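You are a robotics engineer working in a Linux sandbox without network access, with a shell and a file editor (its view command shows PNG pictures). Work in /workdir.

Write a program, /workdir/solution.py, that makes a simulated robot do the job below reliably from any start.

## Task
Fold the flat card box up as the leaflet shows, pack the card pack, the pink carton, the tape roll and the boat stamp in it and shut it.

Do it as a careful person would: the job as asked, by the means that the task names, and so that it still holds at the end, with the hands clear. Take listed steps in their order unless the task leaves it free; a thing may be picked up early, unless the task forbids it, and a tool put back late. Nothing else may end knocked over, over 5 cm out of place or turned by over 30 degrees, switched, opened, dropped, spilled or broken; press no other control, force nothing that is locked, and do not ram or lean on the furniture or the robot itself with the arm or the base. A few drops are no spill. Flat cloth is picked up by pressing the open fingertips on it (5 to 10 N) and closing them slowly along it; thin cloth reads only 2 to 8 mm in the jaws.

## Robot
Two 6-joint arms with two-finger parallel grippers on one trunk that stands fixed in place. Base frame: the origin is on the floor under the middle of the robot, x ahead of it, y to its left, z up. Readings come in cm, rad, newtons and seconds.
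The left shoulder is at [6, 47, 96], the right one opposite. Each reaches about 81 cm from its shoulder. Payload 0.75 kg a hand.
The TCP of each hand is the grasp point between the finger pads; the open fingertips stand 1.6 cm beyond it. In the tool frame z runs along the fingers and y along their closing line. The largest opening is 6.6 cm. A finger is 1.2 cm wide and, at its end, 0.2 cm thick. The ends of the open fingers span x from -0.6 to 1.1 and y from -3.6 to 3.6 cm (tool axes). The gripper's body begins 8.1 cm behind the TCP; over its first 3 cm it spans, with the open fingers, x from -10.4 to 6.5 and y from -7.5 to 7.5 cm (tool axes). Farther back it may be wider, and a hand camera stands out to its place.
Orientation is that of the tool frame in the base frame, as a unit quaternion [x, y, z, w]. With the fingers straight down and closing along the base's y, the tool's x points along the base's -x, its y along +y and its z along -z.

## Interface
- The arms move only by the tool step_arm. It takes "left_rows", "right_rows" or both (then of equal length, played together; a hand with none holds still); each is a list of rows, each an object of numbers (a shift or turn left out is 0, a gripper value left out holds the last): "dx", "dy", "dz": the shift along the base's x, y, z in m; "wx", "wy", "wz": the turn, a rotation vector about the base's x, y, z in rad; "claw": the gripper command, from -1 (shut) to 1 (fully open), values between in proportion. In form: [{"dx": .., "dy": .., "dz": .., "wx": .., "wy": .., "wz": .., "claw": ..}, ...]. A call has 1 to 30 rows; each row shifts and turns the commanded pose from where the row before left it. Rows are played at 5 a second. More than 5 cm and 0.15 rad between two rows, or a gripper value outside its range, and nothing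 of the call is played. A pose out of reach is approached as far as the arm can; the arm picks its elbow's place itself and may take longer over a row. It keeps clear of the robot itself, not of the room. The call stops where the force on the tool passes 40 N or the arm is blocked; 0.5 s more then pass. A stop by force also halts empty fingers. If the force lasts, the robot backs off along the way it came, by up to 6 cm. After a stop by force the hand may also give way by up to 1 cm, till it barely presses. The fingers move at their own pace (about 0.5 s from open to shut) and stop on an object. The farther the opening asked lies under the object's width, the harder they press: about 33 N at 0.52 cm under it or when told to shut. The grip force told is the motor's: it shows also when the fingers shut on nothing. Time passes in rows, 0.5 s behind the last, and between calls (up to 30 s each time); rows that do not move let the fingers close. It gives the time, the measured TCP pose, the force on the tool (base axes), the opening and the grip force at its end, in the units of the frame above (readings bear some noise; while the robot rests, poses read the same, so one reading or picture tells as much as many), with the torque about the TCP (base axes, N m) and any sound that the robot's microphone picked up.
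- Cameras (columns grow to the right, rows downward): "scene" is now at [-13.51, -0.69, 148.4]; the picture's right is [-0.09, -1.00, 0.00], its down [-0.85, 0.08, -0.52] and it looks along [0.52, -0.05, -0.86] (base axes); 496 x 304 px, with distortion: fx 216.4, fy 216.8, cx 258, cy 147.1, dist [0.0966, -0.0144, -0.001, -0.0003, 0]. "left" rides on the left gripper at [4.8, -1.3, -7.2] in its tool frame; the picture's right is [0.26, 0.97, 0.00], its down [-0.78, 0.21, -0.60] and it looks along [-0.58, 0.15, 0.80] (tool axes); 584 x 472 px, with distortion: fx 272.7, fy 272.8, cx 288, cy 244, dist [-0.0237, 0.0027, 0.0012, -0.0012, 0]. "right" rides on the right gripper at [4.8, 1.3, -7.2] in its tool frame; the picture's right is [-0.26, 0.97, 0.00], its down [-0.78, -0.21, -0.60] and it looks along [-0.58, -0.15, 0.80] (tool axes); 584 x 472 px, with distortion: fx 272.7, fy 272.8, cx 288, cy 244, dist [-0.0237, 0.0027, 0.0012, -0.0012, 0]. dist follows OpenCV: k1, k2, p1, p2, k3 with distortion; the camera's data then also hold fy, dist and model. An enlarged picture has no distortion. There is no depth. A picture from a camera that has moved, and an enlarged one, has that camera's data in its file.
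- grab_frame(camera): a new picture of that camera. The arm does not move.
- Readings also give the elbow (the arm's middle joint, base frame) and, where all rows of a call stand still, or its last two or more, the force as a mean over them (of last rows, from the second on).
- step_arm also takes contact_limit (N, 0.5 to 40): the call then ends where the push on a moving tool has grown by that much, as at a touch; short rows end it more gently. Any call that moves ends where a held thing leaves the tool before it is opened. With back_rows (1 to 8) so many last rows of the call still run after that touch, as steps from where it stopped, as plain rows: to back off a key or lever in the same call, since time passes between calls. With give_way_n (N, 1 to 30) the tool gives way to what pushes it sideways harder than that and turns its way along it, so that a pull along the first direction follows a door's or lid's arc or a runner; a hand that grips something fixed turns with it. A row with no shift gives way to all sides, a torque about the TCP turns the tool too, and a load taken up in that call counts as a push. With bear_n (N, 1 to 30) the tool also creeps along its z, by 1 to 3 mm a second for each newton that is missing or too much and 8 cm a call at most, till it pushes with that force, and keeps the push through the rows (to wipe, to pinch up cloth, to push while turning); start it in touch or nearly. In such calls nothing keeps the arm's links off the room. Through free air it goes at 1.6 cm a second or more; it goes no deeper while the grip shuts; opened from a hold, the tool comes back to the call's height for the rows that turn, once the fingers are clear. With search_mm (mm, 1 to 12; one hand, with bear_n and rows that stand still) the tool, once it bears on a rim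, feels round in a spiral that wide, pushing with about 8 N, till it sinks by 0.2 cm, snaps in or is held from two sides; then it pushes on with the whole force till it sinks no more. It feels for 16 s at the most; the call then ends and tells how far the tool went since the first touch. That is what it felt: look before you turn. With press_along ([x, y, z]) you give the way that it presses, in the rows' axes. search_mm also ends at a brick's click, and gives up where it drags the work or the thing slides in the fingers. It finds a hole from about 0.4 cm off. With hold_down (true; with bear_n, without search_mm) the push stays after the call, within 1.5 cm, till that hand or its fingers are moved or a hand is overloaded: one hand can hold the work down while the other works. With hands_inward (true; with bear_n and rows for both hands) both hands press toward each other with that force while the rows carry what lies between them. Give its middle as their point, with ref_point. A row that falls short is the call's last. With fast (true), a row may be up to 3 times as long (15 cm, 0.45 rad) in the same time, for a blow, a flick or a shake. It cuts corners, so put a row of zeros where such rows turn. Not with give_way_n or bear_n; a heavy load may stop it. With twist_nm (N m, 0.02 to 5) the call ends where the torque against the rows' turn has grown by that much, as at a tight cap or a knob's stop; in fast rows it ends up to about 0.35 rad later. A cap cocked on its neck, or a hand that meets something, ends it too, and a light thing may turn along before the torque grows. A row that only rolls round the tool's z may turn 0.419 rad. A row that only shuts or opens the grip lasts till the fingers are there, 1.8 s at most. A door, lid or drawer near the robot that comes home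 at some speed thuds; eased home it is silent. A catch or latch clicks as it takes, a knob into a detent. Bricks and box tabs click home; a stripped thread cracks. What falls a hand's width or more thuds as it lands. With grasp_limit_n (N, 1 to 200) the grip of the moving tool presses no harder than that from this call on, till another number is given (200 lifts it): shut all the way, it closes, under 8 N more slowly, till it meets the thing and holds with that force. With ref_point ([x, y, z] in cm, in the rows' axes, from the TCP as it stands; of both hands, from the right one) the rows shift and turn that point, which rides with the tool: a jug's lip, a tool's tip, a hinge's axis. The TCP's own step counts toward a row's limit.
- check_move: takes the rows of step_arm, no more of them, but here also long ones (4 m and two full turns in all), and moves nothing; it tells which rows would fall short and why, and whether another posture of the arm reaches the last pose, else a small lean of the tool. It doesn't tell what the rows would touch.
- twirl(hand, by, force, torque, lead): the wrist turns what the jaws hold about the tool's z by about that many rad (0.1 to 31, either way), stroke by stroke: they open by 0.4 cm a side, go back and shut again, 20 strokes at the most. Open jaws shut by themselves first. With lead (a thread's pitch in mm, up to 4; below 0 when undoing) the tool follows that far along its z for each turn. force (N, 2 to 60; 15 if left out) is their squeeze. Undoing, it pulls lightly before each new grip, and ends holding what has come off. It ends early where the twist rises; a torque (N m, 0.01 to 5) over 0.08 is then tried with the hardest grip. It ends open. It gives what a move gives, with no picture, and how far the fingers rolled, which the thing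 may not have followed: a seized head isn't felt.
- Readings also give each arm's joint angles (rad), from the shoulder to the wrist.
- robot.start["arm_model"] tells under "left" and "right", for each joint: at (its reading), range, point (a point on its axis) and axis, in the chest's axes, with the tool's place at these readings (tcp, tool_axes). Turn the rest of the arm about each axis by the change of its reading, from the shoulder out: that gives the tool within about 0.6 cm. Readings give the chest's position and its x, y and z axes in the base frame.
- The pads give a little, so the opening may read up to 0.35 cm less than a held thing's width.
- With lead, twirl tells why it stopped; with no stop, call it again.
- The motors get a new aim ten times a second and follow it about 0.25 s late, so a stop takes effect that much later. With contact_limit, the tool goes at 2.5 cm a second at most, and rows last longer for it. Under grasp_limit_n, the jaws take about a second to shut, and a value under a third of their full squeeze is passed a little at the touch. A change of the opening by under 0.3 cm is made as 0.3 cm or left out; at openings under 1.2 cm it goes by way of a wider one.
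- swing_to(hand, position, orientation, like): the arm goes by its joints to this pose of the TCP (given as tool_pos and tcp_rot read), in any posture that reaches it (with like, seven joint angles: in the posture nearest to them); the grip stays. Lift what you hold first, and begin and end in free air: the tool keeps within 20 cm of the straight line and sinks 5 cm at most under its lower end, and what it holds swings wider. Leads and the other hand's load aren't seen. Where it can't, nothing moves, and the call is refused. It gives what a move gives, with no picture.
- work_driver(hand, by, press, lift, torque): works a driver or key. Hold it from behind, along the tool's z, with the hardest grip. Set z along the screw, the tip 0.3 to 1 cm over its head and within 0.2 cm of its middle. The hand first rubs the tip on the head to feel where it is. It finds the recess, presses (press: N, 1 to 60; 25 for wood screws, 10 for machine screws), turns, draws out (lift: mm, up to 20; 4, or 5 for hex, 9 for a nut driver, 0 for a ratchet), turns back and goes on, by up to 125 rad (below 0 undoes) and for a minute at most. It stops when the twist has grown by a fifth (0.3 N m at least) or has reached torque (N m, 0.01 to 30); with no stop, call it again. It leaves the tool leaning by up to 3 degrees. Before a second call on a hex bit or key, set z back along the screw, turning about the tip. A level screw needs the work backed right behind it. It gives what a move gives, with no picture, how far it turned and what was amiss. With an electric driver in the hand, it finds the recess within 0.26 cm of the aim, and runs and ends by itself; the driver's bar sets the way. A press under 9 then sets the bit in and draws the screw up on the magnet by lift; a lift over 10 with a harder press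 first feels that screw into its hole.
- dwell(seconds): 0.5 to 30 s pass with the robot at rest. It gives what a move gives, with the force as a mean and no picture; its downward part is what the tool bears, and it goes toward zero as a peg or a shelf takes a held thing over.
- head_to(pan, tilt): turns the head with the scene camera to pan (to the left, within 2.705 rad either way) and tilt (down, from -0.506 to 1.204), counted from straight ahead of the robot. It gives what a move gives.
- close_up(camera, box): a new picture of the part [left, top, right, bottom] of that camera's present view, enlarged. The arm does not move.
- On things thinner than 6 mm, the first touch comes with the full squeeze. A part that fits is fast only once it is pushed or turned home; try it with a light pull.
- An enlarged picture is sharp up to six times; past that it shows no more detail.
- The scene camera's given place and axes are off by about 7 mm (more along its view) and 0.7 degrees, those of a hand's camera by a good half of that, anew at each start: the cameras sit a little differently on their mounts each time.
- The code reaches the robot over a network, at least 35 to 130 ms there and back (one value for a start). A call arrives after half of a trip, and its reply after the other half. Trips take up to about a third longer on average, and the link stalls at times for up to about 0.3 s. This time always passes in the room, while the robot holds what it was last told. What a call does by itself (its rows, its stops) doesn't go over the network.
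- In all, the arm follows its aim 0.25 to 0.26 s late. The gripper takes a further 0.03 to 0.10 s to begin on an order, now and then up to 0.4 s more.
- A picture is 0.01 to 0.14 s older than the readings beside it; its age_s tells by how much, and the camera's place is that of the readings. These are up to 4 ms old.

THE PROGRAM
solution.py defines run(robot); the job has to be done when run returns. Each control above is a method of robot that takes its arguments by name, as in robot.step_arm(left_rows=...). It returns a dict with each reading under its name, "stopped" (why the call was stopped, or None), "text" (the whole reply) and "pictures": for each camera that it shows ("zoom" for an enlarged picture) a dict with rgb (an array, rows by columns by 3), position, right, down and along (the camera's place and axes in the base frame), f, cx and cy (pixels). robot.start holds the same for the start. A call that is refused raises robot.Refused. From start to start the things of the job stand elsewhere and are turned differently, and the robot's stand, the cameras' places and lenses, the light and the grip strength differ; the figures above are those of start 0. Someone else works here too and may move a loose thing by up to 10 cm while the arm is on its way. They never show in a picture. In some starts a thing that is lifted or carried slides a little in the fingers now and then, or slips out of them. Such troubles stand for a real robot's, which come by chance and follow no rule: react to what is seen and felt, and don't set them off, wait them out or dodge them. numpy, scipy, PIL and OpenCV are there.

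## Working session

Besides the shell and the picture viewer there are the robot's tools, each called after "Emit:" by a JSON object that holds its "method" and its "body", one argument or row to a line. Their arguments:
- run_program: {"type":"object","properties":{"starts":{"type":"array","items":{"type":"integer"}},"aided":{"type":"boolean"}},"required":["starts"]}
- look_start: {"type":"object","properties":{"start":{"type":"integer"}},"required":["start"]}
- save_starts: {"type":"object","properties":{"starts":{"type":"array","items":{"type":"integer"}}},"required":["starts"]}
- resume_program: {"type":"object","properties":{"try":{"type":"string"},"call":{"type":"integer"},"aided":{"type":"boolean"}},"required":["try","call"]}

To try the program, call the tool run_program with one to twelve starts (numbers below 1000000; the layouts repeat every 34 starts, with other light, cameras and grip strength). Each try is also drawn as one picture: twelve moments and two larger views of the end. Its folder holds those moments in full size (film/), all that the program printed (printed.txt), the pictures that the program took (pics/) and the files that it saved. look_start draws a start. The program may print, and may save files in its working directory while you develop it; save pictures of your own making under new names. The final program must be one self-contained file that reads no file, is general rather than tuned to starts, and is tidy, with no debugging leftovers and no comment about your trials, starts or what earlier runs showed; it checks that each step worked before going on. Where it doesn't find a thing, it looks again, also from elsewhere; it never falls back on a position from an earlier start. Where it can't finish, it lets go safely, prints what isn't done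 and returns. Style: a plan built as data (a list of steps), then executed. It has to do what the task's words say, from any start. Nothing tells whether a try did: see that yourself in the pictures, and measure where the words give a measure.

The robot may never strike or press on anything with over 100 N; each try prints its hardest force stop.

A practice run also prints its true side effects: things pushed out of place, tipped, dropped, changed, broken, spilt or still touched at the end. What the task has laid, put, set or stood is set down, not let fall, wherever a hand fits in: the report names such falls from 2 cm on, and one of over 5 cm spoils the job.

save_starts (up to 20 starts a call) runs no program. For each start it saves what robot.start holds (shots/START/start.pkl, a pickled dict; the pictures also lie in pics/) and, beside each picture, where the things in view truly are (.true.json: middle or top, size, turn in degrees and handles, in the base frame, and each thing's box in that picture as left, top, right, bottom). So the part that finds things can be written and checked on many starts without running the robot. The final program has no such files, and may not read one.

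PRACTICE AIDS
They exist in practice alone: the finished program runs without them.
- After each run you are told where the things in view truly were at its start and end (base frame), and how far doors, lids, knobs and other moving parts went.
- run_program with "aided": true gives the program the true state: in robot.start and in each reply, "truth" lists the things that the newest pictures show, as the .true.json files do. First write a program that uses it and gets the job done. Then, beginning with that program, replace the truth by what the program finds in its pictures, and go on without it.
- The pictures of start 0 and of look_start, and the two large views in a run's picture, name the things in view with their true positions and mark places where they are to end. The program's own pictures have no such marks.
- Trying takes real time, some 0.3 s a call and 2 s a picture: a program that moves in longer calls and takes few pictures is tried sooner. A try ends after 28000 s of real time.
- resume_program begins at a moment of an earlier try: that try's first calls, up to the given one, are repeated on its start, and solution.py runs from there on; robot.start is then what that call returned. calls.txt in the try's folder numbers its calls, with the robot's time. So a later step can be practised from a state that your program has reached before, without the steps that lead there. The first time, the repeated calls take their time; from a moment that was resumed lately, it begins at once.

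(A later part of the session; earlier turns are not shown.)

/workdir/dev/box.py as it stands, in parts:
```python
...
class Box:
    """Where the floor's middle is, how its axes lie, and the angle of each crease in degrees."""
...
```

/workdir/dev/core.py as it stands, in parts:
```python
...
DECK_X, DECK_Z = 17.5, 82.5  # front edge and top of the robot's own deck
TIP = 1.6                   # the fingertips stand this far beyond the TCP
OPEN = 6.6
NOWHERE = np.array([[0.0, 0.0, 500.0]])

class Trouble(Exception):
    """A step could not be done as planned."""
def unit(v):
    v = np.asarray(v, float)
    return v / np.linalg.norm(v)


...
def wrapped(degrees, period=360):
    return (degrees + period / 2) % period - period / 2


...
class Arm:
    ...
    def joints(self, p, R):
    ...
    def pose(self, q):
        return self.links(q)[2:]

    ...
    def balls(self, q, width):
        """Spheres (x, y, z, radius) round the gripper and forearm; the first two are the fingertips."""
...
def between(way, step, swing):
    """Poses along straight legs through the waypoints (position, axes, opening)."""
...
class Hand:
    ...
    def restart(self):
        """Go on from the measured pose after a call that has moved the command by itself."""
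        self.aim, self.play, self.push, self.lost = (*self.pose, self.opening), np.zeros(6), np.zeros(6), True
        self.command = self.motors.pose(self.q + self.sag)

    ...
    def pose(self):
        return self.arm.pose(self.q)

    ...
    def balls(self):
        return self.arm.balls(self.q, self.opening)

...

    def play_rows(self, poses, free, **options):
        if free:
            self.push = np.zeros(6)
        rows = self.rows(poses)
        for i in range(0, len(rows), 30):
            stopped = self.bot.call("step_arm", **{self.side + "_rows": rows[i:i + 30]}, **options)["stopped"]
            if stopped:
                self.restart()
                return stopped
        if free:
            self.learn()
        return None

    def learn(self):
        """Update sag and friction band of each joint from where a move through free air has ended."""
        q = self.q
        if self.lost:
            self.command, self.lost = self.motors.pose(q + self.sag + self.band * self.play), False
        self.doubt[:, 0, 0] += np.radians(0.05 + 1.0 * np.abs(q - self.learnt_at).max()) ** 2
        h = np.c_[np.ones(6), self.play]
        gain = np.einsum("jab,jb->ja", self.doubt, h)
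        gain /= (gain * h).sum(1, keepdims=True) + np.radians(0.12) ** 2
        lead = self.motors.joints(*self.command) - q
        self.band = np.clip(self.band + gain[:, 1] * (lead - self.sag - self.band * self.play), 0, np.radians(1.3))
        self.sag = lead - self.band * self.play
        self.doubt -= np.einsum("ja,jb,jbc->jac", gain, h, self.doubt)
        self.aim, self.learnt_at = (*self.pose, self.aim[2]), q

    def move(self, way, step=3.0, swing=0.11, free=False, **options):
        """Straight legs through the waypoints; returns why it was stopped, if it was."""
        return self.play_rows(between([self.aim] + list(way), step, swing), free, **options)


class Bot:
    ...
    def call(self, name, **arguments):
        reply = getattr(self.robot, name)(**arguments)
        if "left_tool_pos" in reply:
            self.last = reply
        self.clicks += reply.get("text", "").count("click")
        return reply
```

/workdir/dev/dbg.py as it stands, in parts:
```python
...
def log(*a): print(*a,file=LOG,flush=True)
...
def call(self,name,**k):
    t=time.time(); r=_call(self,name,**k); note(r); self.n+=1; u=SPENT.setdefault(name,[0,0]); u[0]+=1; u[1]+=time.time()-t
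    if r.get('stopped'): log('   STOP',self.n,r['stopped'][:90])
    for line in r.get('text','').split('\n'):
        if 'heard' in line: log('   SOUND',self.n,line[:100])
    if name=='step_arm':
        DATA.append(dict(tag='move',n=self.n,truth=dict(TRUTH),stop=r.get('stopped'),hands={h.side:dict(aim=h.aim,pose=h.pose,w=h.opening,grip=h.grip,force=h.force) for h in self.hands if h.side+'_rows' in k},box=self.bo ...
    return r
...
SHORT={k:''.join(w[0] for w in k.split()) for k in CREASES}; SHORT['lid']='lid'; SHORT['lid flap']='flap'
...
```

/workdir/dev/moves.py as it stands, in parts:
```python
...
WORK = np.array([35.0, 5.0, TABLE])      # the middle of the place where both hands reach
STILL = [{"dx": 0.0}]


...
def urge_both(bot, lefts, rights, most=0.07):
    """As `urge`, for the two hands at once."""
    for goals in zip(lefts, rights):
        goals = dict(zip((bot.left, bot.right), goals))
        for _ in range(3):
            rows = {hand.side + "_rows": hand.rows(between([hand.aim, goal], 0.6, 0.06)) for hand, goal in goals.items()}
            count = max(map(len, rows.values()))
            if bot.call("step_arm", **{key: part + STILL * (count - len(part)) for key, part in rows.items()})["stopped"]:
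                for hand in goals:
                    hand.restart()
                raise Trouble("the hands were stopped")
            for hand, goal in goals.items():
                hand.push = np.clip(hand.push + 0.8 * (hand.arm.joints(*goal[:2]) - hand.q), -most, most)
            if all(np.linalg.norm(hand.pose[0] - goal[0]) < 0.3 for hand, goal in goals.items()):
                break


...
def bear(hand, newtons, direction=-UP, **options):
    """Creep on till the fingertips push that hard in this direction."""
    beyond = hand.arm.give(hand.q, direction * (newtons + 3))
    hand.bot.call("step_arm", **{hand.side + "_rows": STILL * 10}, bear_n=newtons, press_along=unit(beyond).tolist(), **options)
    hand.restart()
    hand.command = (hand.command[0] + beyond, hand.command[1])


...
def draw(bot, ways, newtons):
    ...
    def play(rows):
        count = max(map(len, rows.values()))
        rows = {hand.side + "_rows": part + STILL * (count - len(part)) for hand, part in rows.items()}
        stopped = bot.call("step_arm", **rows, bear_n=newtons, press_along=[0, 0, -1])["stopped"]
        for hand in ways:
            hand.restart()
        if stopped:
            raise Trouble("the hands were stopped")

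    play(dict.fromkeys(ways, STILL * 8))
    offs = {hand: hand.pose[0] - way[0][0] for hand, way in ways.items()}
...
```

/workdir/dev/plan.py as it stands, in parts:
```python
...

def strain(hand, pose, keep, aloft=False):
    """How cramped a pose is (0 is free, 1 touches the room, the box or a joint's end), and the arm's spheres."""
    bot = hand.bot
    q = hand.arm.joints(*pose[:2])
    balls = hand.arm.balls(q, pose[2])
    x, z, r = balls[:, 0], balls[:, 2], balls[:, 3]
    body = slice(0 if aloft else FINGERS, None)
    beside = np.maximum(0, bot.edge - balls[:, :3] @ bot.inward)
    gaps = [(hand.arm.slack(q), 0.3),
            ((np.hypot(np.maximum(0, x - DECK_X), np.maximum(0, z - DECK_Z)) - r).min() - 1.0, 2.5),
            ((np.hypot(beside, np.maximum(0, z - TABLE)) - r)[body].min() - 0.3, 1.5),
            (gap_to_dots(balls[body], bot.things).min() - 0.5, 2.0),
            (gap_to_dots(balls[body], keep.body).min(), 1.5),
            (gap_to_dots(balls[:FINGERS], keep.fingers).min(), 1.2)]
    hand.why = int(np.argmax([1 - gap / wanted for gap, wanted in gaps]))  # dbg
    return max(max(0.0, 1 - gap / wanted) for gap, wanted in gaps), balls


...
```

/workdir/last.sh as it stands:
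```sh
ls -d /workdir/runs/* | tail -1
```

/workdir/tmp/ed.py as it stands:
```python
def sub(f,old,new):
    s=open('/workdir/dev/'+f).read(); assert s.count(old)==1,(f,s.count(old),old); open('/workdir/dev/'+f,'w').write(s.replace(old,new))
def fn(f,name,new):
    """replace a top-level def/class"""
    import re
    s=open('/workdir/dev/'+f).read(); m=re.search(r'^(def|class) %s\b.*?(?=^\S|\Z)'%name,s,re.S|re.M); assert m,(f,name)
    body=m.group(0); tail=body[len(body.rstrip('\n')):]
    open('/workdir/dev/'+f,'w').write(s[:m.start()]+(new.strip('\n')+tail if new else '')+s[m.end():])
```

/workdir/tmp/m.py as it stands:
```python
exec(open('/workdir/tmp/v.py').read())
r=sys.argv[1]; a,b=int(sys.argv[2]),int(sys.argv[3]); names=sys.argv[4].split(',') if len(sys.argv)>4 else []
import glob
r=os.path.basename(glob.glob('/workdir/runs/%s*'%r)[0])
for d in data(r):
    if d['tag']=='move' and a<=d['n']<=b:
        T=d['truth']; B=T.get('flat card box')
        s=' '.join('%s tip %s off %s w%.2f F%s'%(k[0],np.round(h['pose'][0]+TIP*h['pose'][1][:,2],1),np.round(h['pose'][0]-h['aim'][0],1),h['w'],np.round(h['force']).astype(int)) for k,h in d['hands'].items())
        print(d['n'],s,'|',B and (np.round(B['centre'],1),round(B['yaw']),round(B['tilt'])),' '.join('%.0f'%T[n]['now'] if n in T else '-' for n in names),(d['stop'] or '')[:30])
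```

```bash
cd /workdir; python3 - <<'E'
exec(open('/workdir/tmp/ed.py').read())
sub('core.py','''            stopped = self.bot.call("step_arm", **{self.side + "_rows": rows[i:i + 30]}, **options)["stopped"]
''','''            stopped = self.bot.step({self: rows[i:i + 30]})
''')
sub('core.py','def play_rows(self, poses, free, **options):','def play_rows(self, poses, free):')
sub('core.py','''swing=0.11, free=False, **options):''','''swing=0.11, free=False):''')
sub('core.py','''step, swing), free, **options)''','''step, swing), free)''')
sub('core.py','''            if stopped:
                self.restart()
                return stopped
''','''            if stopped:
                return stopped
''')
sub('core.py','''        if self.lost:
''','''        if self.lost or np.abs(self.motors.joints(*self.command) - q).max() > 0.1:
''')
sub('core.py','''        self.clicks += reply.get("text", "").count("click")
        return reply
''','''        self.clicks += reply.get("text", "").count("click")
        return reply

    def step(self, rows, **options):
        """Play each hand's rows together; returns why they were cut short, if they were."""
        count = max(map(len, rows.values()))
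        reply = self.call("step_arm", **{hand.side + "_rows": part + STILL * (count - len(part)) for hand, part in rows.items()}, **options)
        stopped = reply["stopped"] or next((key for key in reply if "out of reach" in key), None)
        if stopped or options:
            for hand in rows:
                hand.restart()
        return stopped
''')
sub('core.py','NOWHERE = np','STILL = [{"dx": 0.0}]\nNOWHERE = np')
sub('moves.py','STILL = [{"dx": 0.0}]\n','')
sub('moves.py','''            rows = {hand.side + "_rows": hand.rows(between([hand.aim, goal], 0.6, 0.06)) for hand, goal in goals.items()}
            count = max(map(len, rows.values()))
            if bot.call("step_arm", **{key: part + STILL * (count - len(part)) for key, part in rows.items()})["stopped"]:
                for hand in goals:
                    hand.restart()
                raise Trouble("the hands were stopped")
''','''            stopped = bot.step({hand: hand.rows(between([hand.aim, goal], 0.6, 0.06)) for hand, goal in goals.items()})
            if stopped and "held thing" not in stopped:
                raise Trouble("the hands were stopped")
''')
sub('moves.py','''    hand.bot.call("step_arm", **{hand.side + "_rows": STILL * 10}, bear_n=newtons, press_along=unit(beyond).tolist(), **options)
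    hand.restart()
''','''    hand.bot.step({hand: STILL * 10}, bear_n=newtons, press_along=unit(beyond).tolist(), **options)
''')
sub('moves.py','''        count = max(map(len, rows.values()))
        rows = {hand.side + "_rows": part + STILL * (count - len(part)) for hand, part in rows.items()}
        stopped = bot.call("step_arm", **rows, bear_n=newtons, press_along=[0, 0, -1])["stopped"]
        for hand in ways:
            hand.restart()
        if stopped:
''','''        if bot.step(rows, bear_n=newtons, press_along=[0, 0, -1]):
''')
sub('plan.py','''def strain(''','''def off_deck(balls):
    return (np.hypot(np.maximum(0, balls[:, 0] - DECK_X), np.maximum(0, balls[:, 2] - DECK_Z)) - balls[:, 3]).min()


def strain(''')
sub('plan.py','''    x, z, r = balls[:, 0], balls[:, 2], balls[:, 3]
''','''    z, r, deck = balls[:, 2], balls[:, 3], off_deck(balls) - 1.0
    if deck < 5:
        deck = min(deck, off_deck(hand.motors.balls(q, pose[2])) - 1.9)   # the robot's own guard goes by the motors
''')
sub('plan.py','''((np.hypot(np.maximum(0, x - DECK_X), np.maximum(0, z - DECK_Z)) - r).min() - 1.0, 2.5),''','''(deck, 1.6),''')
sub('dbg.py',"    for line in r.get('text'","    for k_ in r:\n        if 'out of reach' in k_: log('   SHORT',self.n,k_[:5],r[k_][:90])\n    for line in r.get('text'")
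E
python3 - <<'E'
s=open('/workdir/tmp/m.py').read()
s=s.replace("s=' '.join('%s tip %s off","X=Box(*d['box']); G=lambda p:(p-X.middle)@X.axes; V=lambda p:p@X.axes\n        s=' '.join('%s %s off").replace("np.round(h['pose'][0]+TIP*h['pose'][1][:,2],1),np.round(h['pose'][0]-h['aim'][0],1),h['w'],np.round(h['force'])","np.round(G(h['pose'][0]+TIP*h['pose'][1][:,2]),1),np.round(V(h['pose'][0]-h['aim'][0]),1),h['w'],np.round(V(h['force']))")
s=s.replace("B and (np.round(B['centre'],1),round(B['yaw']),round(B['tilt']))","np.round(V(np.array(B['centre'])-B0['centre']),1),round(wrapped(B['yaw']-B0['yaw'])),round(B['tilt']),'|'").replace("B=T.get('flat card box')","B=T.get('flat card box'); B0=globals().get('B0') or B")
open('/workdir/tmp/m.py','w').write(s)
E
N="front wall,wall top,inner wall,right side,left side"; python3 tmp/m.py 067_start8 419 470 "$N" | awk 'NR>4'; echo; python3 tmp/m.py 067_start5 490 532 "$N" | awk 'NR>4'
```

```text
427 l [-4.   0.1  0.7] off [ 0.   0.1 -0.1] w0.00 F[-6  3  4] | [0. 0. 0.] 0 0 | 1 -0 0 80 77 
428 l [-3.8 -0.1  0.4] off [ 0.1 -0.2 -0.3] w0.00 F[ 2  1 17] | [ 0.  -0.1  0. ] 1 0 | 1 -0 0 80 77 
429 r [ -0.4 -18.1   0.1] off [0.2 0.2 0.2] w0.00 F[-3 -5  3] | [ 0.  -0.1  0. ] 0 0 | 1 -0 0 80 77 
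430 r [ -0.6 -18.2  -2. ] off [0.  0.1 0.1] w0.00 F[-2 -4  5] | [ 0.  -0.1  0. ] 0 0 | 1 -0 0 80 77 
431 r [ -0.5 -15.8  -2.1] off [ 0.1 -0.   0. ] w0.00 F[-3 -5  3] | [ 0.  -0.1  0. ] 0 0 | 1 -0 0 80 77 
432 r [ -0.5 -15.3   1.5] off [ 0.1 -0.   0.2] w0.00 F[ 3  5 -8] | [ 0.  -0.1  0. ] 1 0 | 11 6 5 80 77 
433 r [ -0.3 -14.6   3.6] off [ 0.3 -0.8 -0.4] w0.00 F[-2 -7 -4] | [ 0.1 -0.1  0. ] 1 0 | 15 13 11 80 77 
434 r [ -0.3 -14.2   4. ] off [ 0.3 -0.4  0. ] w0.00 F[ 0 -9 -1] | [0.1 0.  0. ] 1 0 | 14 18 14 80 77 
435 r [ -0.3 -13.5   4.4] off [0.3 0.2 0.4] w0.00 F[ 1 -9 -2] | [0.1 0.  0. ] 1 0 | 11 32 14 80 77 
436 r [ -0.3 -11.8   5.5] off [ 0.3 -0.  -0.5] w0.00 F[ -2 -11   2] | [0.1 0.  0. ] 1 0 | 15 52 14 80 77 
437 r [ -0.6 -11.8   5.5] off [ 0.  -0.1 -0.4] w0.00 F[-1 -7 -1] | [0.1 0.  0. ] 1 0 | 15 52 12 80 77 
438 r [-0.6 -9.2  8. ] off [-0.6  0.3  0.5] w0.00 F[-4 -8  1] | [0.1 0.  0. ] 1 0 | 4 23 -1 80 77 
439 r [-0.3 -9.3  7.5] off [-0.3  0.1  0. ] w0.00 F[-5 -7  2] | [0.1 0.  0. ] 1 0 | 4 23 -1 80 77 
440 r [ 0.3 -7.4  7.9] off [ 0.3 -0.2  0.1] w0.00 F[-4 -9  0] | [0.1 0.  0. ] 1 0 | 4 23 -1 80 77 
441 r [ 0.2 -5.4  7.7] off [ 0.2 -0.1  0. ] w0.00 F[ -4 -11   0] | [0.1 0.  0. ] 1 0 | 4 23 -1 80 77 
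442 r [ 0.3 -5.   7.1] off [ 0.3 -0.  -0.1] w1.80 F[ -4 -12   0] | [0.1 0.  0. ] 1 0 | 4 23 -1 80 77 
443 r [ 0.3 -5.2  6.4] off [0.2 0.  0.1] w3.70 F[2 3 3] | [0.1 0.  0. ] 1 0 | 4 23 -1 80 77 
444 r [-0.  -5.9  4.9] off [-0.  -0.1 -0.3] w5.60 F[1 4 2] | [0.1 0.  0. ] 1 0 | 4 23 -1 80 77 
445 r [ 0.1 -5.7  4.3] off [ 0.1 -0.1  0.1] w5.30 F[ -4 -10   3] | [0.1 0.  0. ] 1 0 | 4 23 -1 80 77 
446 r [ 0.2 -5.1  3.8] off [ 0.2 -0.   0. ] w4.20 F[ -4 -11   1] | [0.1 0.  0. ] 1 0 | 4 23 -1 80 77 
447 r [ 0.2 -5.   3.2] off [ 0.2  0.1 -0. ] w3.90 F[1 2 2] | [0.1 0.  0. ] 1 0 | 4 23 -1 80 77 
448 r [ 0.1 -5.3  2.2] off [ 0.1 -0.2 -0. ] w3.90 F[2 4 3] | [0.1 0.  0. ] 1 0 | 4 23 -1 80 77 
449 r [ 0.1 -5.4  1.4] off [ 0.1 -0.1 -0.1] w3.50 F[-1  0  2] | [0.1 0.  0. ] 1 0 | 4 23 -1 80 77 
450 r [ 1.2 -5.6  0.5] off [ 1.2 -0.1  0. ] w2.98 F[1 4 2] | [0.1 0.  0. ] 1 0 | 4 23 -1 80 77 
451 r [ 0.8 -5.6  0.5] off [ 0.8 -0.1  0. ] w2.98 F[0 1 2] | [0.1 0.  0. ] 1 0 | 4 23 -1 80 77 
452 r [ 0.7 -5.7  0.2] off [ 0.7 -0.2 -0.2] w2.98 F[-2 -5  2] | [0.1 0.  0. ] 1 0 | 4 23 -1 80 77 
453 r [ 1.  -6.2  0.8] off [ 0.9 -0.2  0.3] w1.98 F[ 5 12 -4] | [0.1 0.  0. ] 1 0 | 4 23 -1 80 77 
454 r [ 1.2 -6.4  0.8] off [ 1.1 -0.1  0.3] w0.00 F[ 5 12 -5] | [0.1 0.  0. ] 1 0 | 4 23 -1 80 77 
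455 l [-4.1 -0.1  5.9] off [-0.3 -0.  -0.4] w0.00 F[ 2 -2 -4] | [-0.1  0.2  0. ] 1 0 | 4 23 -1 80 77 
456 l [-3.8 -6.3 19.5] off [ 2.7  0.2 11.5] w1.20 F[-5  5  0] | [-0.1  0.2  0. ] 1 0 | 4 23 -1 80 77 
457 l [-6.8 -5.6  7.4] off [-0.1  0.5 -0.3] w1.20 F[ 1 -1  3] | [-0.1  0.2  0. ] 1 0 | 4 23 -1 80 77 
458 l [-6.8 -6.3  7.2] off [-0.3 -0.3 -0.2] w1.20 F[ 8 -9 -4] | [-0.1  0.2  0. ] 1 0 | 4 23 -1 80 77 
459 l [-6.6 -6.1  5.8] off [-0.1 -0.   0.4] w1.20 F[ 2 -1  2] | [-0.1  0.2  0. ] 1 0 | 4 23 -1 80 77 
460 l [-6.5 -5.8  5.2] off [ 0.   0.2 -0.2] w1.20 F[-6  6  1] | [-0.1  0.2  0. ] 1 0 | 4 23 -1 80 77 
461 l [-6.4 -6.   5.3] off [ 0.1 -0.  -0.1] w1.20 F[-5  7  2] | [-0.1  0.2  0. ] 1 0 | 4 23 -1 80 77 
462 l [-5.7 -5.5  4.6] off [ 0.6  0.6 -0.7] w1.10 F[ 5 -3 15] | [-0.2  0.2  0. ] 1 0 | 4 23 -1 80 92 
463 r [ 2.6 -6.5  1.4] off [ 1.2 -0.2  0.4] w2.50 F[ 5 13 -4] | [-0.2  0.2  0. ] 1 0 | 4 23 -1 80 92 
464 r [ 3.8 -6.7  1.8] off [ 1.1 -0.2  0.4] w5.50 F[ 5 12 -5] | [-0.2  0.2  0. ] 1 0 | 4 23 -1 80 92 
465 r [ 3.8 -6.7  1.8] off [ 1.1 -0.2  0.4] w5.50 F[ 6 11 -5] | [-0.2  0.2  0. ] 1 0 | 4 23 -1 80 92 
466 r [ 3.9 -6.8  2.8] off [ 1.1 -0.3  0.4] w5.50 F[ 0  1 -6] | [-0.2  0.2  0. ] 1 0 | 4 23 -1 80 92 
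467 r [ 4.5 -6.9  5.7] off [ 1.2 -0.3  0.3] w5.50 F[-2 -2 -5] | [-0.2  0.2  0. ] 1 0 | 4 23 -1 80 92 
468 r [ 5.1 -7.   9.6] off [ 1.1 -0.4  0.3] w5.50 F[ 0  0 -5] | [-0.2  0.2  0. ] 1 0 | 4 23 -1 80 92 
469 l [-6.3 -5.9  5.3] off [-0.5 -0.5  0.7] w4.10 F[-5  6  2] | [-1.7 -1.   0. ] 1 0 | 4 23 -1 80 82 
470 l [-6.4 -6.   5.3] off [-0.6 -0.5  0.7] w4.10 F[-3  5  2] | [-1.7 -1.   0. ] 1 0 | 4 23 -1 80 82 

498 l [-3.8 -0.2  1. ] off [ 0.2 -0.2  0.3] w0.00 F[ 1 -1  3] | [0. 0. 0.] 0 0 | 1 -0 0 80 78 
499 l [-4.  -0.   0.7] off [-0. -0. -0.] w0.00 F[ 1 -1  3] | [0. 0. 0.] 0 0 | 1 -0 0 80 78 
500 l [-4.4  0.1  0.1] off [-0.4  0.2 -0.6] w0.00 F[ 0  2 17] | [0. 0. 0.] 0 0 | 1 -0 0 80 78 
501 r [ -0.7 -18.2   0. ] off [-0.1  0.1  0.1] w0.00 F[-2 -5  4] | [ 0.  -0.1  0. ] 0 0 | 1 -0 0 80 78 
502 r [ -0.6 -18.2  -2.1] off [-0.   0.1  0. ] w0.00 F[-3 -3  5] | [ 0.  -0.1  0. ] 0 0 | 1 -0 0 80 78 
503 r [ -0.5 -15.9  -2.2] off [ 0.1 -0.1 -0.2] w0.00 F[-2 -9  6] | [ 0.  -0.1  0. ] 0 0 | 0 -0 0 80 78 
504 r [ -0.3 -15.2   1.5] off [ 0.3 -0.   0.1] w0.00 F[ 1 -1 -8] | [0.1 0.  0. ] 1 0 | 14 8 7 80 78 
505 r [ -0.3 -14.2   3.8] off [ 0.3 -0.4 -0.2] w0.00 F[-1 -3 -6] | [0.1 0.  0. ] 1 0 | 27 12 10 80 78 
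506 r [ -0.3 -13.8   4.2] off [ 0.3 -0.1  0.2] w0.00 F[ 0 -4 -4] | [0.1 0.  0. ] 1 0 | 30 12 10 80 78 
507 r [ -0.4 -11.9   5.9] off [ 0.2 -0.1 -0.1] w0.00 F[ -4 -12   5] | [0.1 0.1 0. ] 1 0 | 40 22 14 80 78 
508 r [-0.2 -9.7  7.4] off [-0.2 -0.2 -0.1] w0.00 F[ -5 -11   3] | [0.1 0.1 0. ] 1 0 | 62 16 8 80 78 
509 r [ 0.5 -7.5  7.7] off [ 0.5 -0.3 -0.1] w0.00 F[ -4 -11   2] | [0.1 0.1 0. ] 1 0 | 78 16 8 80 78 
510 r [ 0.5 -7.2  7.7] off [ 0.5  0.1 -0.1] w0.00 F[ -4 -11   3] | [0.1 0.1 0. ] 1 0 | 80 16 7 80 78 
511 r [ 0.5 -7.1  7.7] off [ 0.5  0.1 -0.1] w0.00 F[-4 -6  4] | [0.1 0.1 0. ] 1 0 | 80 16 7 80 78 
512 r [ 0.9 -5.6  7.3] off [ 0.9 -0.4 -0.4] w0.00 F[ -4 -13   3] | [0.1 0.1 0. ] 1 0 | 92 16 7 80 78 
513 r [ 0.9 -5.4  7.3] off [ 0.9 -0.2 -0.4] w0.00 F[ -5 -13   3] | [0.1 0.1 0. ] 1 0 | 94 16 7 80 78 
514 r [ 0.9 -5.4  7.3] off [ 0.9 -0.2 -0.4] w0.00 F[-3 -8  1] | [0.1 0.1 0. ] 1 0 | 94 16 7 80 78 
515 r [ 1.  -5.3  7.2] off [ 0.9 -0.3  0. ] w1.74 F[ -4 -14   3] | [0.2 0.2 0. ] 1 0 | 97 22 11 79 75 
516 r [ 1.  -5.1  7.1] off [ 0.9 -0.1 -0. ] w1.74 F[ -3 -12   4] | [0.2 0.2 0. ] 1 0 | 98 23 11 78 74 
517 r [ 1. -5.  7.] off [ 0.9 -0.  -0.1] w1.78 F[ -2 -13   4] | [0.2 0.2 0. ] 1 0 | 99 24 11 77 73 
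518 r [ 0.8 -5.2  6.1] off [ 0.7  0.  -0.2] w3.66 F[3 5 7] | [0.2 0.2 0. ] 1 0 | 100 43 12 73 71 
519 r [ 0.8 -5.2  6.1] off [ 0.7  0.  -0.2] w3.66 F[3 2 7] | [0.2 0.2 0. ] 1 0 | 100 43 12 73 71 
520 r [ 0.8 -5.2  6.1] off [ 0.7  0.  -0.2] w3.66 F[1 1 7] | [0.2 0.2 0. ] 1 0 | 100 44 12 72 70 
521 r [ 0.7 -5.5  5.6] off [0.7 0.3 0.3] w5.59 F[ 4 12  4] | [0.2 0.2 0. ] 1 0 | 102 53 11 71 69 
522 r [ 0.7 -5.5  5.5] off [0.7 0.3 0.3] w5.59 F[4 8 7] | [0.2 0.2 0. ] 1 0 | 102 54 11 70 70 
523 r [ 0.7 -5.5  5.5] off [0.6 0.3 0.3] w5.59 F[ 5 13  6] | [0.2 0.2 0. ] 1 0 | 101 54 11 70 70 
524 r [ 0.8 -5.2  5.2] off [0.8 0.4 1.1] w5.29 F[ -4 -17  23] | [0.2 0.2 0. ] 1 0 | 102 55 13 73 72 
525 r [ 0.8 -5.2  5.2] off [0.8 0.4 1. ] w5.33 F[ 0 -6 24] | [0.2 0.2 0. ] 1 0 | 102 56 13 73 73 
526 r [ 0.8 -5.2  5.2] off [0.8 0.3 1. ] w5.37 F[ -1 -12  23] | [0.2 0.2 0. ] 1 0 | 102 56 13 73 73 
527 r [ 0.8 -4.8  5. ] off [0.8 0.1 1.2] w4.11 F[ -2 -13  24] | [0.2 0.2 0. ] 1 0 | 101 60 13 75 75 
528 r [ 0.8 -4.8  5. ] off [0.8 0.2 1.2] w4.07 F[ -1 -13  25] | [0.2 0.2 0. ] 1 0 | 101 61 13 76 76 
529 r [ 0.8 -4.8  5. ] off [0.8 0.2 1.2] w4.03 F[ 5 -1 27] | [0.2 0.2 0. ] 1 0 | 101 61 13 76 76 
530 r [ 0.8 -4.7  5. ] off [0.8 0.3 1.8] w4.00 F[ 6  0 39] | [0.2 0.2 0. ] 1 0 | 101 62 13 76 76 
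531 r [ 0.8 -4.8  5. ] off [0.8 0.2 1.8] w4.07 F[ 0 -2  5] | [0.2 0.2 0. ] 1 0 | 100 63 11 76 76 stopped in row 1 (right hand):
532 r [ 0.9 -4.9  5.1] off [ 0.1 -0.1  0.1] w6.55 F[1 3 2] | [0.3 0.6 0. ] 3 0 | 100 64 10 76 76 
```

```bash
cd /workdir; ls; ls dev; wc -l dev/*.py; cat bx.sh b.sh lg.sh
```

```text
__pycache__
b.sh
bx.sh
dev
last.sh
lg.sh
mont.py
pics
runs
shots
solution.py
start0
tmp
vis.py
box.py
cal.py
calib.py
core.py
dbg.py
e.py
fold.py
looks.py
main.py
moves.py
old
pack.py
plan.py
room.py
sight.py
spot.py
steps.py
x.py
y.py
   100 dev/box.py
     1 dev/cal.py
   111 dev/calib.py
   270 dev/core.py
    65 dev/dbg.py
    38 dev/e.py
   224 dev/fold.py
   136 dev/looks.py
   146 dev/main.py
   143 dev/moves.py
    62 dev/pack.py
   180 dev/plan.py
    38 dev/room.py
   276 dev/sight.py
    87 dev/spot.py
   354 dev/steps.py
    78 dev/x.py
    56 dev/y.py
  2365 total
cd /workdir; ./b.sh core box sight calib room pack spot plan fold moves looks steps main dbg "$@"
cd /workdir; F=""; for n in "$@"; do F="$F dev/$n.py"; done; cat $F > solution.py; python3 -m py_compile solution.py
cat ${1:-$(/workdir/last.sh)}/log.txt | cut -c1-220
```

```bash
cd /workdir; cat dev/core.py dev/box.py
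```

```text
from collections import namedtuple
from contextlib import suppress

import cv2
import numpy as np
from scipy.spatial.distance import cdist
from scipy.spatial.transform import Rotation

UP = np.array([0.0, 0.0, 1.0])
TABLE = 74.0                # height of the table top
DECK_X, DECK_Z = 17.5, 82.5  # front edge and top of the robot's own deck
TIP = 1.6                   # the fingertips stand this far beyond the TCP
OPEN = 6.6
STILL = [{"dx": 0.0}]
NOWHERE = np.array([[0.0, 0.0, 500.0]])


class Trouble(Exception):
    """A step could not be done as planned."""


def unit(v):
    v = np.asarray(v, float)
    return v / np.linalg.norm(v)


def turn(vector):
    return cv2.Rodrigues(np.asarray(vector, float))[0]


def rotvec(R):
    return Rotation.from_matrix(R).as_rotvec()


def about(axis, degrees):
    return turn(unit(axis) * np.radians(degrees))


def heading(degrees):
    return np.array([np.cos(np.radians(degrees)), np.sin(np.radians(degrees)), 0])


def wrapped(degrees, period=360):
    return (degrees + period / 2) % period - period / 2


def cross(a, b):
    return np.array([a[1] * b[2] - a[2] * b[1], a[2] * b[0] - a[0] * b[2], a[0] * b[1] - a[1] * b[0]])


def frame(z, y):
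    """Tool axes with the fingers along z and the closing line as near to y as may be."""
    z = unit(z)
    y = unit(np.asarray(y, float) - z * np.dot(y, z))
    return np.stack([cross(y, z), y, z], 1)


class Arm:
    """Closed-form kinematics, elbow up and wrist bent one way only.

    Joints: heading, upper arm's elevation, elbow bend, forearm roll, wrist bend, tool roll.
    `errors` holds the joints' offsets, then the shift and the tilt of the arm's foot.
    """
    LOW = np.array([-3.0, 0.165, 0.12, -3.0, 0.2, -3.0])
    HIGH = np.array([3.0, 2.9, 2.85, 3.0, 2.15, 3.0])
    STIFFNESS = np.array([250, 250, 280, 150, 200, 150])    # N m per rad

    def __init__(self, shoulder, lengths, errors=np.zeros(11)):
        self.upper, self.fore, self.hand = lengths
        self.offsets, self.shoulder, self.foot = errors[:6], shoulder + errors[6:9], turn(np.r_[errors[9:11], 0])

    @staticmethod
    def axes(heading, elevation):
        c, s, ce, se = np.cos(heading), np.sin(heading), np.cos(elevation), np.sin(elevation)
        return np.array([[ce * c, ce * s, se], [-s, c, 0], [-se * c, -se * s, ce]])

    def joints(self, p, R):
        _, y, z = R.T @ self.foot
        a, b, w = self.upper, self.fore, (p - self.shoulder) @ self.foot - z * self.hand
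        d, heading, slope = np.linalg.norm(w), np.arctan2(w[1], w[0]), np.arctan2(w[2], np.hypot(w[0], w[1]))
        up, down = np.arccos(np.clip([(a * a + d * d - b * b) / (2 * a * d), (b * b + d * d - a * a) / (2 * b * d)], -1, 1))
        f, s, n = self.axes(heading, slope - down)
        roll, bend = np.arctan2(z @ s, -z @ n), np.arccos(min(1.0, z @ f))
        pin = s * np.cos(roll) + n * np.sin(roll)
        return np.array([heading, slope + up, up + down, roll, bend, np.arctan2(cross(pin, y) @ z, pin @ y)]) - self.offsets

    def links(self, q):
        """Elbow, wrist, TCP and tool axes."""
        q = q + self.offsets
        elbow = self.shoulder + self.upper * self.foot @ self.axes(q[0], q[1])[0]
        f, s, n = self.axes(q[0], q[1] - q[2]) @ self.foot.T
        z = np.cos(q[4]) * f + np.sin(q[4]) * (s * np.sin(q[3]) - n * np.cos(q[3]))
        pin = s * np.cos(q[3]) + n * np.sin(q[3])
        y = pin * np.cos(q[5]) + cross(z, pin) * np.sin(q[5])
        wrist = elbow + self.fore * f
        return elbow, wrist, wrist + self.hand * z, np.array([cross(y, z), y, z]).T

    def pose(self, q):
        return self.links(q)[2:]

    def give(self, q, force):
        """How far (cm) the command has to lie beyond the fingertips for them to push with this force (N)."""
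        def tips(q):
            p, R = self.pose(q)
            return p + TIP * R[:, 2]
        J = np.array([(tips(q + d) - tips(q)) / 0.1 for d in np.eye(6) * 1e-3]).T
        return 100 * J @ (J.T @ force / self.STIFFNESS)

    def slack(self, q):
        return min((q - self.LOW).min(), (self.HIGH - q).min())

    def balls(self, q, width):
        """Spheres (x, y, z, radius) round the gripper and forearm; the first two are the fingertips."""
        elbow, wrist, p, R = self.links(q)
        half = width / 2
        tool = np.array([(0, s * (half + y), z, r) for y, z, r in
                         ((0.3, 0.8, 0.6), (0.7, -1.2, 1.0), (1.2, -3.6, 1.6), (1.1, -6.3, 1.8)) for s in (-1, 1)]
                        + [(-0.3, y, -9.4, 2.3) for y in (-5.6, -2.8, 0, 2.8, 5.6)]
                        + [(-5, 0, -11, 2.2), (-8.3, 0, -10.6, 2.9), (5, 0, -8.3, 1.9), (6, 0, -11, 2.3),
                           (0, 0, -13, 3), (0, 0, -17, 3)])
        tool[:, :3] = p + tool[:, :3] @ R.T
        return np.vstack([tool] + [np.r_[wrist + (elbow - wrist) * t, 3.5] for t in np.linspace(0, 1, 6)])


def between(way, step, swing):
    """Poses along straight legs through the waypoints (position, axes, opening)."""
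    for (p, R, w), (goal, G, w1) in zip(way, way[1:]):
        shift, spin = goal - p, rotvec(G @ R.T)
        n = int(max(1, np.ceil(np.linalg.norm(shift) / step), np.ceil(np.linalg.norm(spin) / swing)))
        for t in np.arange(1, n + 1) / n:
            yield p + shift * t, turn(spin * t) @ R, w + (w1 - w) * t


class Hand:
    """One arm with its gripper.

    `motors` is the arm as it is read and commanded, `arm` as it truly stands.
    Commands lead the wanted pose by the joints' friction and sag, and by `push` against a resistance.
    """

    def __init__(self, bot, side, model):
        self.bot, self.side = bot, side
        points = np.vstack([model["point"][1::2], model["tcp"]]) + bot.last["chest position"]
        self.build = points[0], np.linalg.norm(np.diff(points, axis=0), axis=1)
        self.motors = self.arm = Arm(*self.build)
        self.errors = np.zeros(17)
        self.sag = np.radians([0, 0.9, -0.5, 0, 0, 0])
        self.band = np.radians([0.15, 0.7, 0.35, 0.2, 0.25, 0.2])
        self.doubt = np.array([np.diag(np.radians([0.3, band]) ** 2) for band in (0.1, 0.25, 0.15, 0.1, 0.1, 0.1)])
        self.restart()
        self.learnt_at = self.q

    def correct(self, errors):
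        """Take these errors of the arm (11) and of its camera's mount (6) into account from now on."""
        self.errors, self.arm = errors, Arm(*self.build, errors)
        self.aim = (*self.pose, self.aim[2])

    def restart(self):
        """Go on from the measured pose after a call that has moved the command by itself."""
        self.aim, self.play, self.push, self.lost = (*self.pose, self.opening), np.zeros(6), np.zeros(6), True
        self.command = self.motors.pose(self.q + self.sag)

    @property
    def reading(self):
        last = self.bot.last
        return np.array(last[self.side + "_tool_pos"], float), Rotation.from_quat(last[self.side + "_tcp_rot"]).as_matrix()

    @property
    def q(self):
        return self.motors.joints(*self.reading)

    @property
    def pose(self):
        return self.arm.pose(self.q)

    @property
    def balls(self):
        return self.arm.balls(self.q, self.opening)

    @property
    def opening(self):
        return self.bot.last[self.side + "_gripper_width"]

    @property
    def grip(self):
        return self.bot.last[self.side + "_finger_force"]

    @property
    def force(self):
        return np.array(self.bot.last[self.side + "_force"], float)

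    def rows(self, poses):
        """The rows that lead through these poses; the hand takes it that they will be played."""
        q, (c, C), play, rows = self.arm.joints(*self.aim[:2]), self.command, self.play, []
        for p, R, width in poses:
            goal = self.arm.joints(p, R)
            if self.arm.slack(goal) < -0.05 or np.abs(goal - q).max() > 1.0:
                raise Trouble(f"the {self.side} arm can't get to {np.round(p)}")
            play, q = np.clip(play + (goal - q) / 0.002, -1, 1), goal
            a, A = self.motors.pose(q + self.band * play + self.sag + self.push)
            d = np.r_[(a - c) / 100, rotvec(A @ C.T)]
            n = int(np.ceil(max(np.linalg.norm(d[:3]) / 0.049, np.linalg.norm(d[3:]) / 0.147, 1e-6)))
            row = dict(zip(("dx", "dy", "dz", "wx", "wy", "wz"), map(float, d / n)))
            rows += [dict(row, claw=float(np.clip(2 * width / OPEN - 1, -1, 1)))] * n
            c, C = a, A
        self.command, self.aim, self.play = (c, C), (p, R, width), play
        return rows

    def play_rows(self, poses, free):
        if free:
            self.push = np.zeros(6)
        rows = self.rows(poses)
        for i in range(0, len(rows), 30):
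            stopped = self.bot.step({self: rows[i:i + 30]})
            if stopped:
                return stopped
        if free:
            self.learn()
        return None

    def learn(self):
        """Update sag and friction band of each joint from where a move through free air has ended."""
        q = self.q
        if self.lost or np.abs(self.motors.joints(*self.command) - q).max() > 0.1:
            self.command, self.lost = self.motors.pose(q + self.sag + self.band * self.play), False
        self.doubt[:, 0, 0] += np.radians(0.05 + 1.0 * np.abs(q - self.learnt_at).max()) ** 2
        h = np.c_[np.ones(6), self.play]
        gain = np.einsum("jab,jb->ja", self.doubt, h)
        gain /= (gain * h).sum(1, keepdims=True) + np.radians(0.12) ** 2
        lead = self.motors.joints(*self.command) - q
        self.band = np.clip(self.band + gain[:, 1] * (lead - self.sag - self.band * self.play), 0, np.radians(1.3))
        self.sag = lead - self.band * self.play
        self.doubt -= np.einsum("ja,jb,jbc->jac", gain, h, self.doubt)
        self.aim, self.learnt_at = (*self.pose, self.aim[2]), q

    def move(self, way, step=3.0, swing=0.11, free=False):
        """Straight legs through the waypoints; returns why it was stopped, if it was."""
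        return self.play_rows(between([self.aim] + list(way), step, swing), free)


class Bot:
    """The robot, and what it has found out about the room."""

    def __init__(self, robot, models):
        self.robot, self.last, self.clicks = robot, robot.start, 0
        self.hands = self.left, self.right = [Hand(self, side, models[side]) for side in ("left", "right")]
        self.wide, self.scene_shift, self.scene_turn = None, np.zeros(3), np.eye(3)
        self.inward, self.edge, self.things = UP, 0.0, NOWHERE
        self.box = self.board = self.board_home = None
        self.locked, self.packed = False, set()

    def other(self, hand):
        return self.left if hand is self.right else self.right

    def call(self, name, **arguments):
        reply = getattr(self.robot, name)(**arguments)
        if "left_tool_pos" in reply:
            self.last = reply
        self.clicks += reply.get("text", "").count("click")
        return reply

    def step(self, rows, **options):
        """Play each hand's rows together; returns why they were cut short, if they were."""
        count = max(map(len, rows.values()))
        reply = self.call("step_arm", **{hand.side + "_rows": part + STILL * (count - len(part)) for hand, part in rows.items()}, **options)
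        stopped = reply["stopped"] or next((key for key in reply if "out of reach" in key), None)
        if stopped or options:
            for hand in rows:
                hand.restart()
        return stopped


# ---------------------------------------------------------------- the card box

CARD = 0.28                 # thickness of the card
HALF_U, HALF_V, WALL = 8.65, 6.66, 4.32


def oblong(u0, u1, v0, v1):
    return [(u0, v0), (u1, v0), (u1, v1), (u0, v1)]


def blank():
    """Panels of the flat blank: parent, a point of the crease, outward direction and outline.

    u runs along the front wall to the right, v from the front wall to the lid.
    """
    tab = [(-8.0, -15.85), (-6.35, -15.85), (-6.35, -16.15), (-2.9, -16.15), (-2.9, -15.85)]
    panels = {
        "floor": (None, (0, 0), (0, 0), oblong(-HALF_U, HALF_U, -HALF_V, HALF_V)),
        "front wall": ("floor", (0, -HALF_V), (0, -1), oblong(-8.75, 8.75, -10.96, -HALF_V)),
        "wall top": ("front wall", (0, -10.96), (0, -1), oblong(-8.3, 8.3, -11.64, -10.96)),
        "inner wall": ("wall top", (0, -11.64), (0, -1),
                       [(-8.3, -11.64)] + tab + [(-u, v) for u, v in tab[::-1]] + [(8.3, -11.64)]),
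        "back wall": ("floor", (0, HALF_V), (0, 1), oblong(-HALF_U, HALF_U, HALF_V, 10.98)),
        "lid": ("back wall", (0, 10.98), (0, 1), oblong(-8.21, 8.21, 10.98, 23.25)),
        "lid flap": ("lid", (0, 23.25), (0, 1), [(-7.75, 23.25), (7.75, 23.25), (6.55, 26.7), (-6.55, 26.7)]),
    }
    right = {
        "side": ("floor", (HALF_U, 0), (1, 0), oblong(HALF_U, 12.98, -6.31, 6.31)),
        "front ear": ("side", (10.85, -6.31), (0, -1),
                      [(8.93, -6.31), (8.93, -12), (11.8, -12), (12.78, -10), (12.78, -6.31)]),
        "back ear": ("side", (10.85, 6.31), (0, 1),
                     [(8.93, 6.31), (12.78, 6.31), (12.78, 9.4), (11.8, 11.35), (8.93, 11.35)]),
        "lid wing": ("lid", (8.21, 17.1), (1, 0), [(8.21, 11.6), (8.9, 11.8), (9.6, 12.3), (10.3, 13.05), (11.0, 14.2),
                                                   (11.7, 15.5), (11.7, 21.3), (8.21, 22.6)]),
    }
    for hand, sign in (("right", 1), ("left", -1)):
        for name, (parent, crease, out, outline) in right.items():
            panels[f"{hand} {name}"] = (f"{hand} side" if parent == "side" else parent, (sign * crease[0], crease[1]),
                                        (sign * out[0], out[1]), [(sign * u, v) for u, v in outline][::sign])
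    return {name: (parent, np.r_[crease, 0.0], np.r_[out, 0.0], np.c_[outline, np.zeros(len(outline))])
            for name, (parent, crease, out, outline) in panels.items()}


PANELS = blank()
CREASES = [name for name in PANELS if name != "floor"]


def spread(outline, step):
    """Points over a panel and along its rim."""
    low, high = outline.min(0), outline.max(0)
    grid = [(u, v) for u in np.arange(low[0] + step / 2, high[0], step) for v in np.arange(low[1] + step / 2, high[1], step)]
    inner = [(u, v, 0) for u, v in grid if cv2.pointPolygonTest(outline[:, :2].astype(np.float32), (u, v), False) > 0]
    rim = [a + (b - a) * t for a, b in zip(outline, np.roll(outline, -1, 0))
           for t in np.arange(0, 1, step / max(step, np.linalg.norm(b - a)))]
    return np.array(inner + rim)


DOTS = {name: spread(panel[3], 1.5) for name, panel in PANELS.items()}


class Box:
    """Where the floor's middle is, how its axes lie, and the angle of each crease in degrees."""

    def __init__(self, middle, axes, angles=None):
        self.middle, self.axes = np.array(middle, float), np.array(axes, float)
        self.angles = dict(dict.fromkeys(CREASES, 0.0), **(angles or {}))

    @property
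    def yaw(self):
        return np.degrees(np.arctan2(self.axes[1, 0], self.axes[0, 0]))

    def folded(self, angles):
        return Box(self.middle, self.axes, dict(self.angles, **angles))

    def moved(self, middle, yaw):
        return Box(middle, about(UP, yaw), self.angles)

    def place(self, name):
        """Rotation and shift that take a panel's points from the flat blank to the room."""
        parent, crease, out, _ = PANELS[name]
        if parent is None:
            return self.axes, self.middle
        R, t = self.place(parent)
        F = about(cross(out, UP), self.angles[name])
        return R @ F, t + R @ (crease - F @ crease)

    def point(self, name, u, v, w=0.0):
        R, t = self.place(name)
        return R @ (u, v, w) + t

    def hinge(self, name):
        """The crease's middle, the way the panel would point unfolded, and the way it folds to."""
        parent, crease, out, _ = PANELS[name]
        R, t = self.place(parent)
        return R @ crease + t, R @ out, R[:, 2]

    def dots(self, names=PANELS):
        return np.vstack([DOTS[name] @ R.T + t for name in names for R, t in [self.place(name)]])
```

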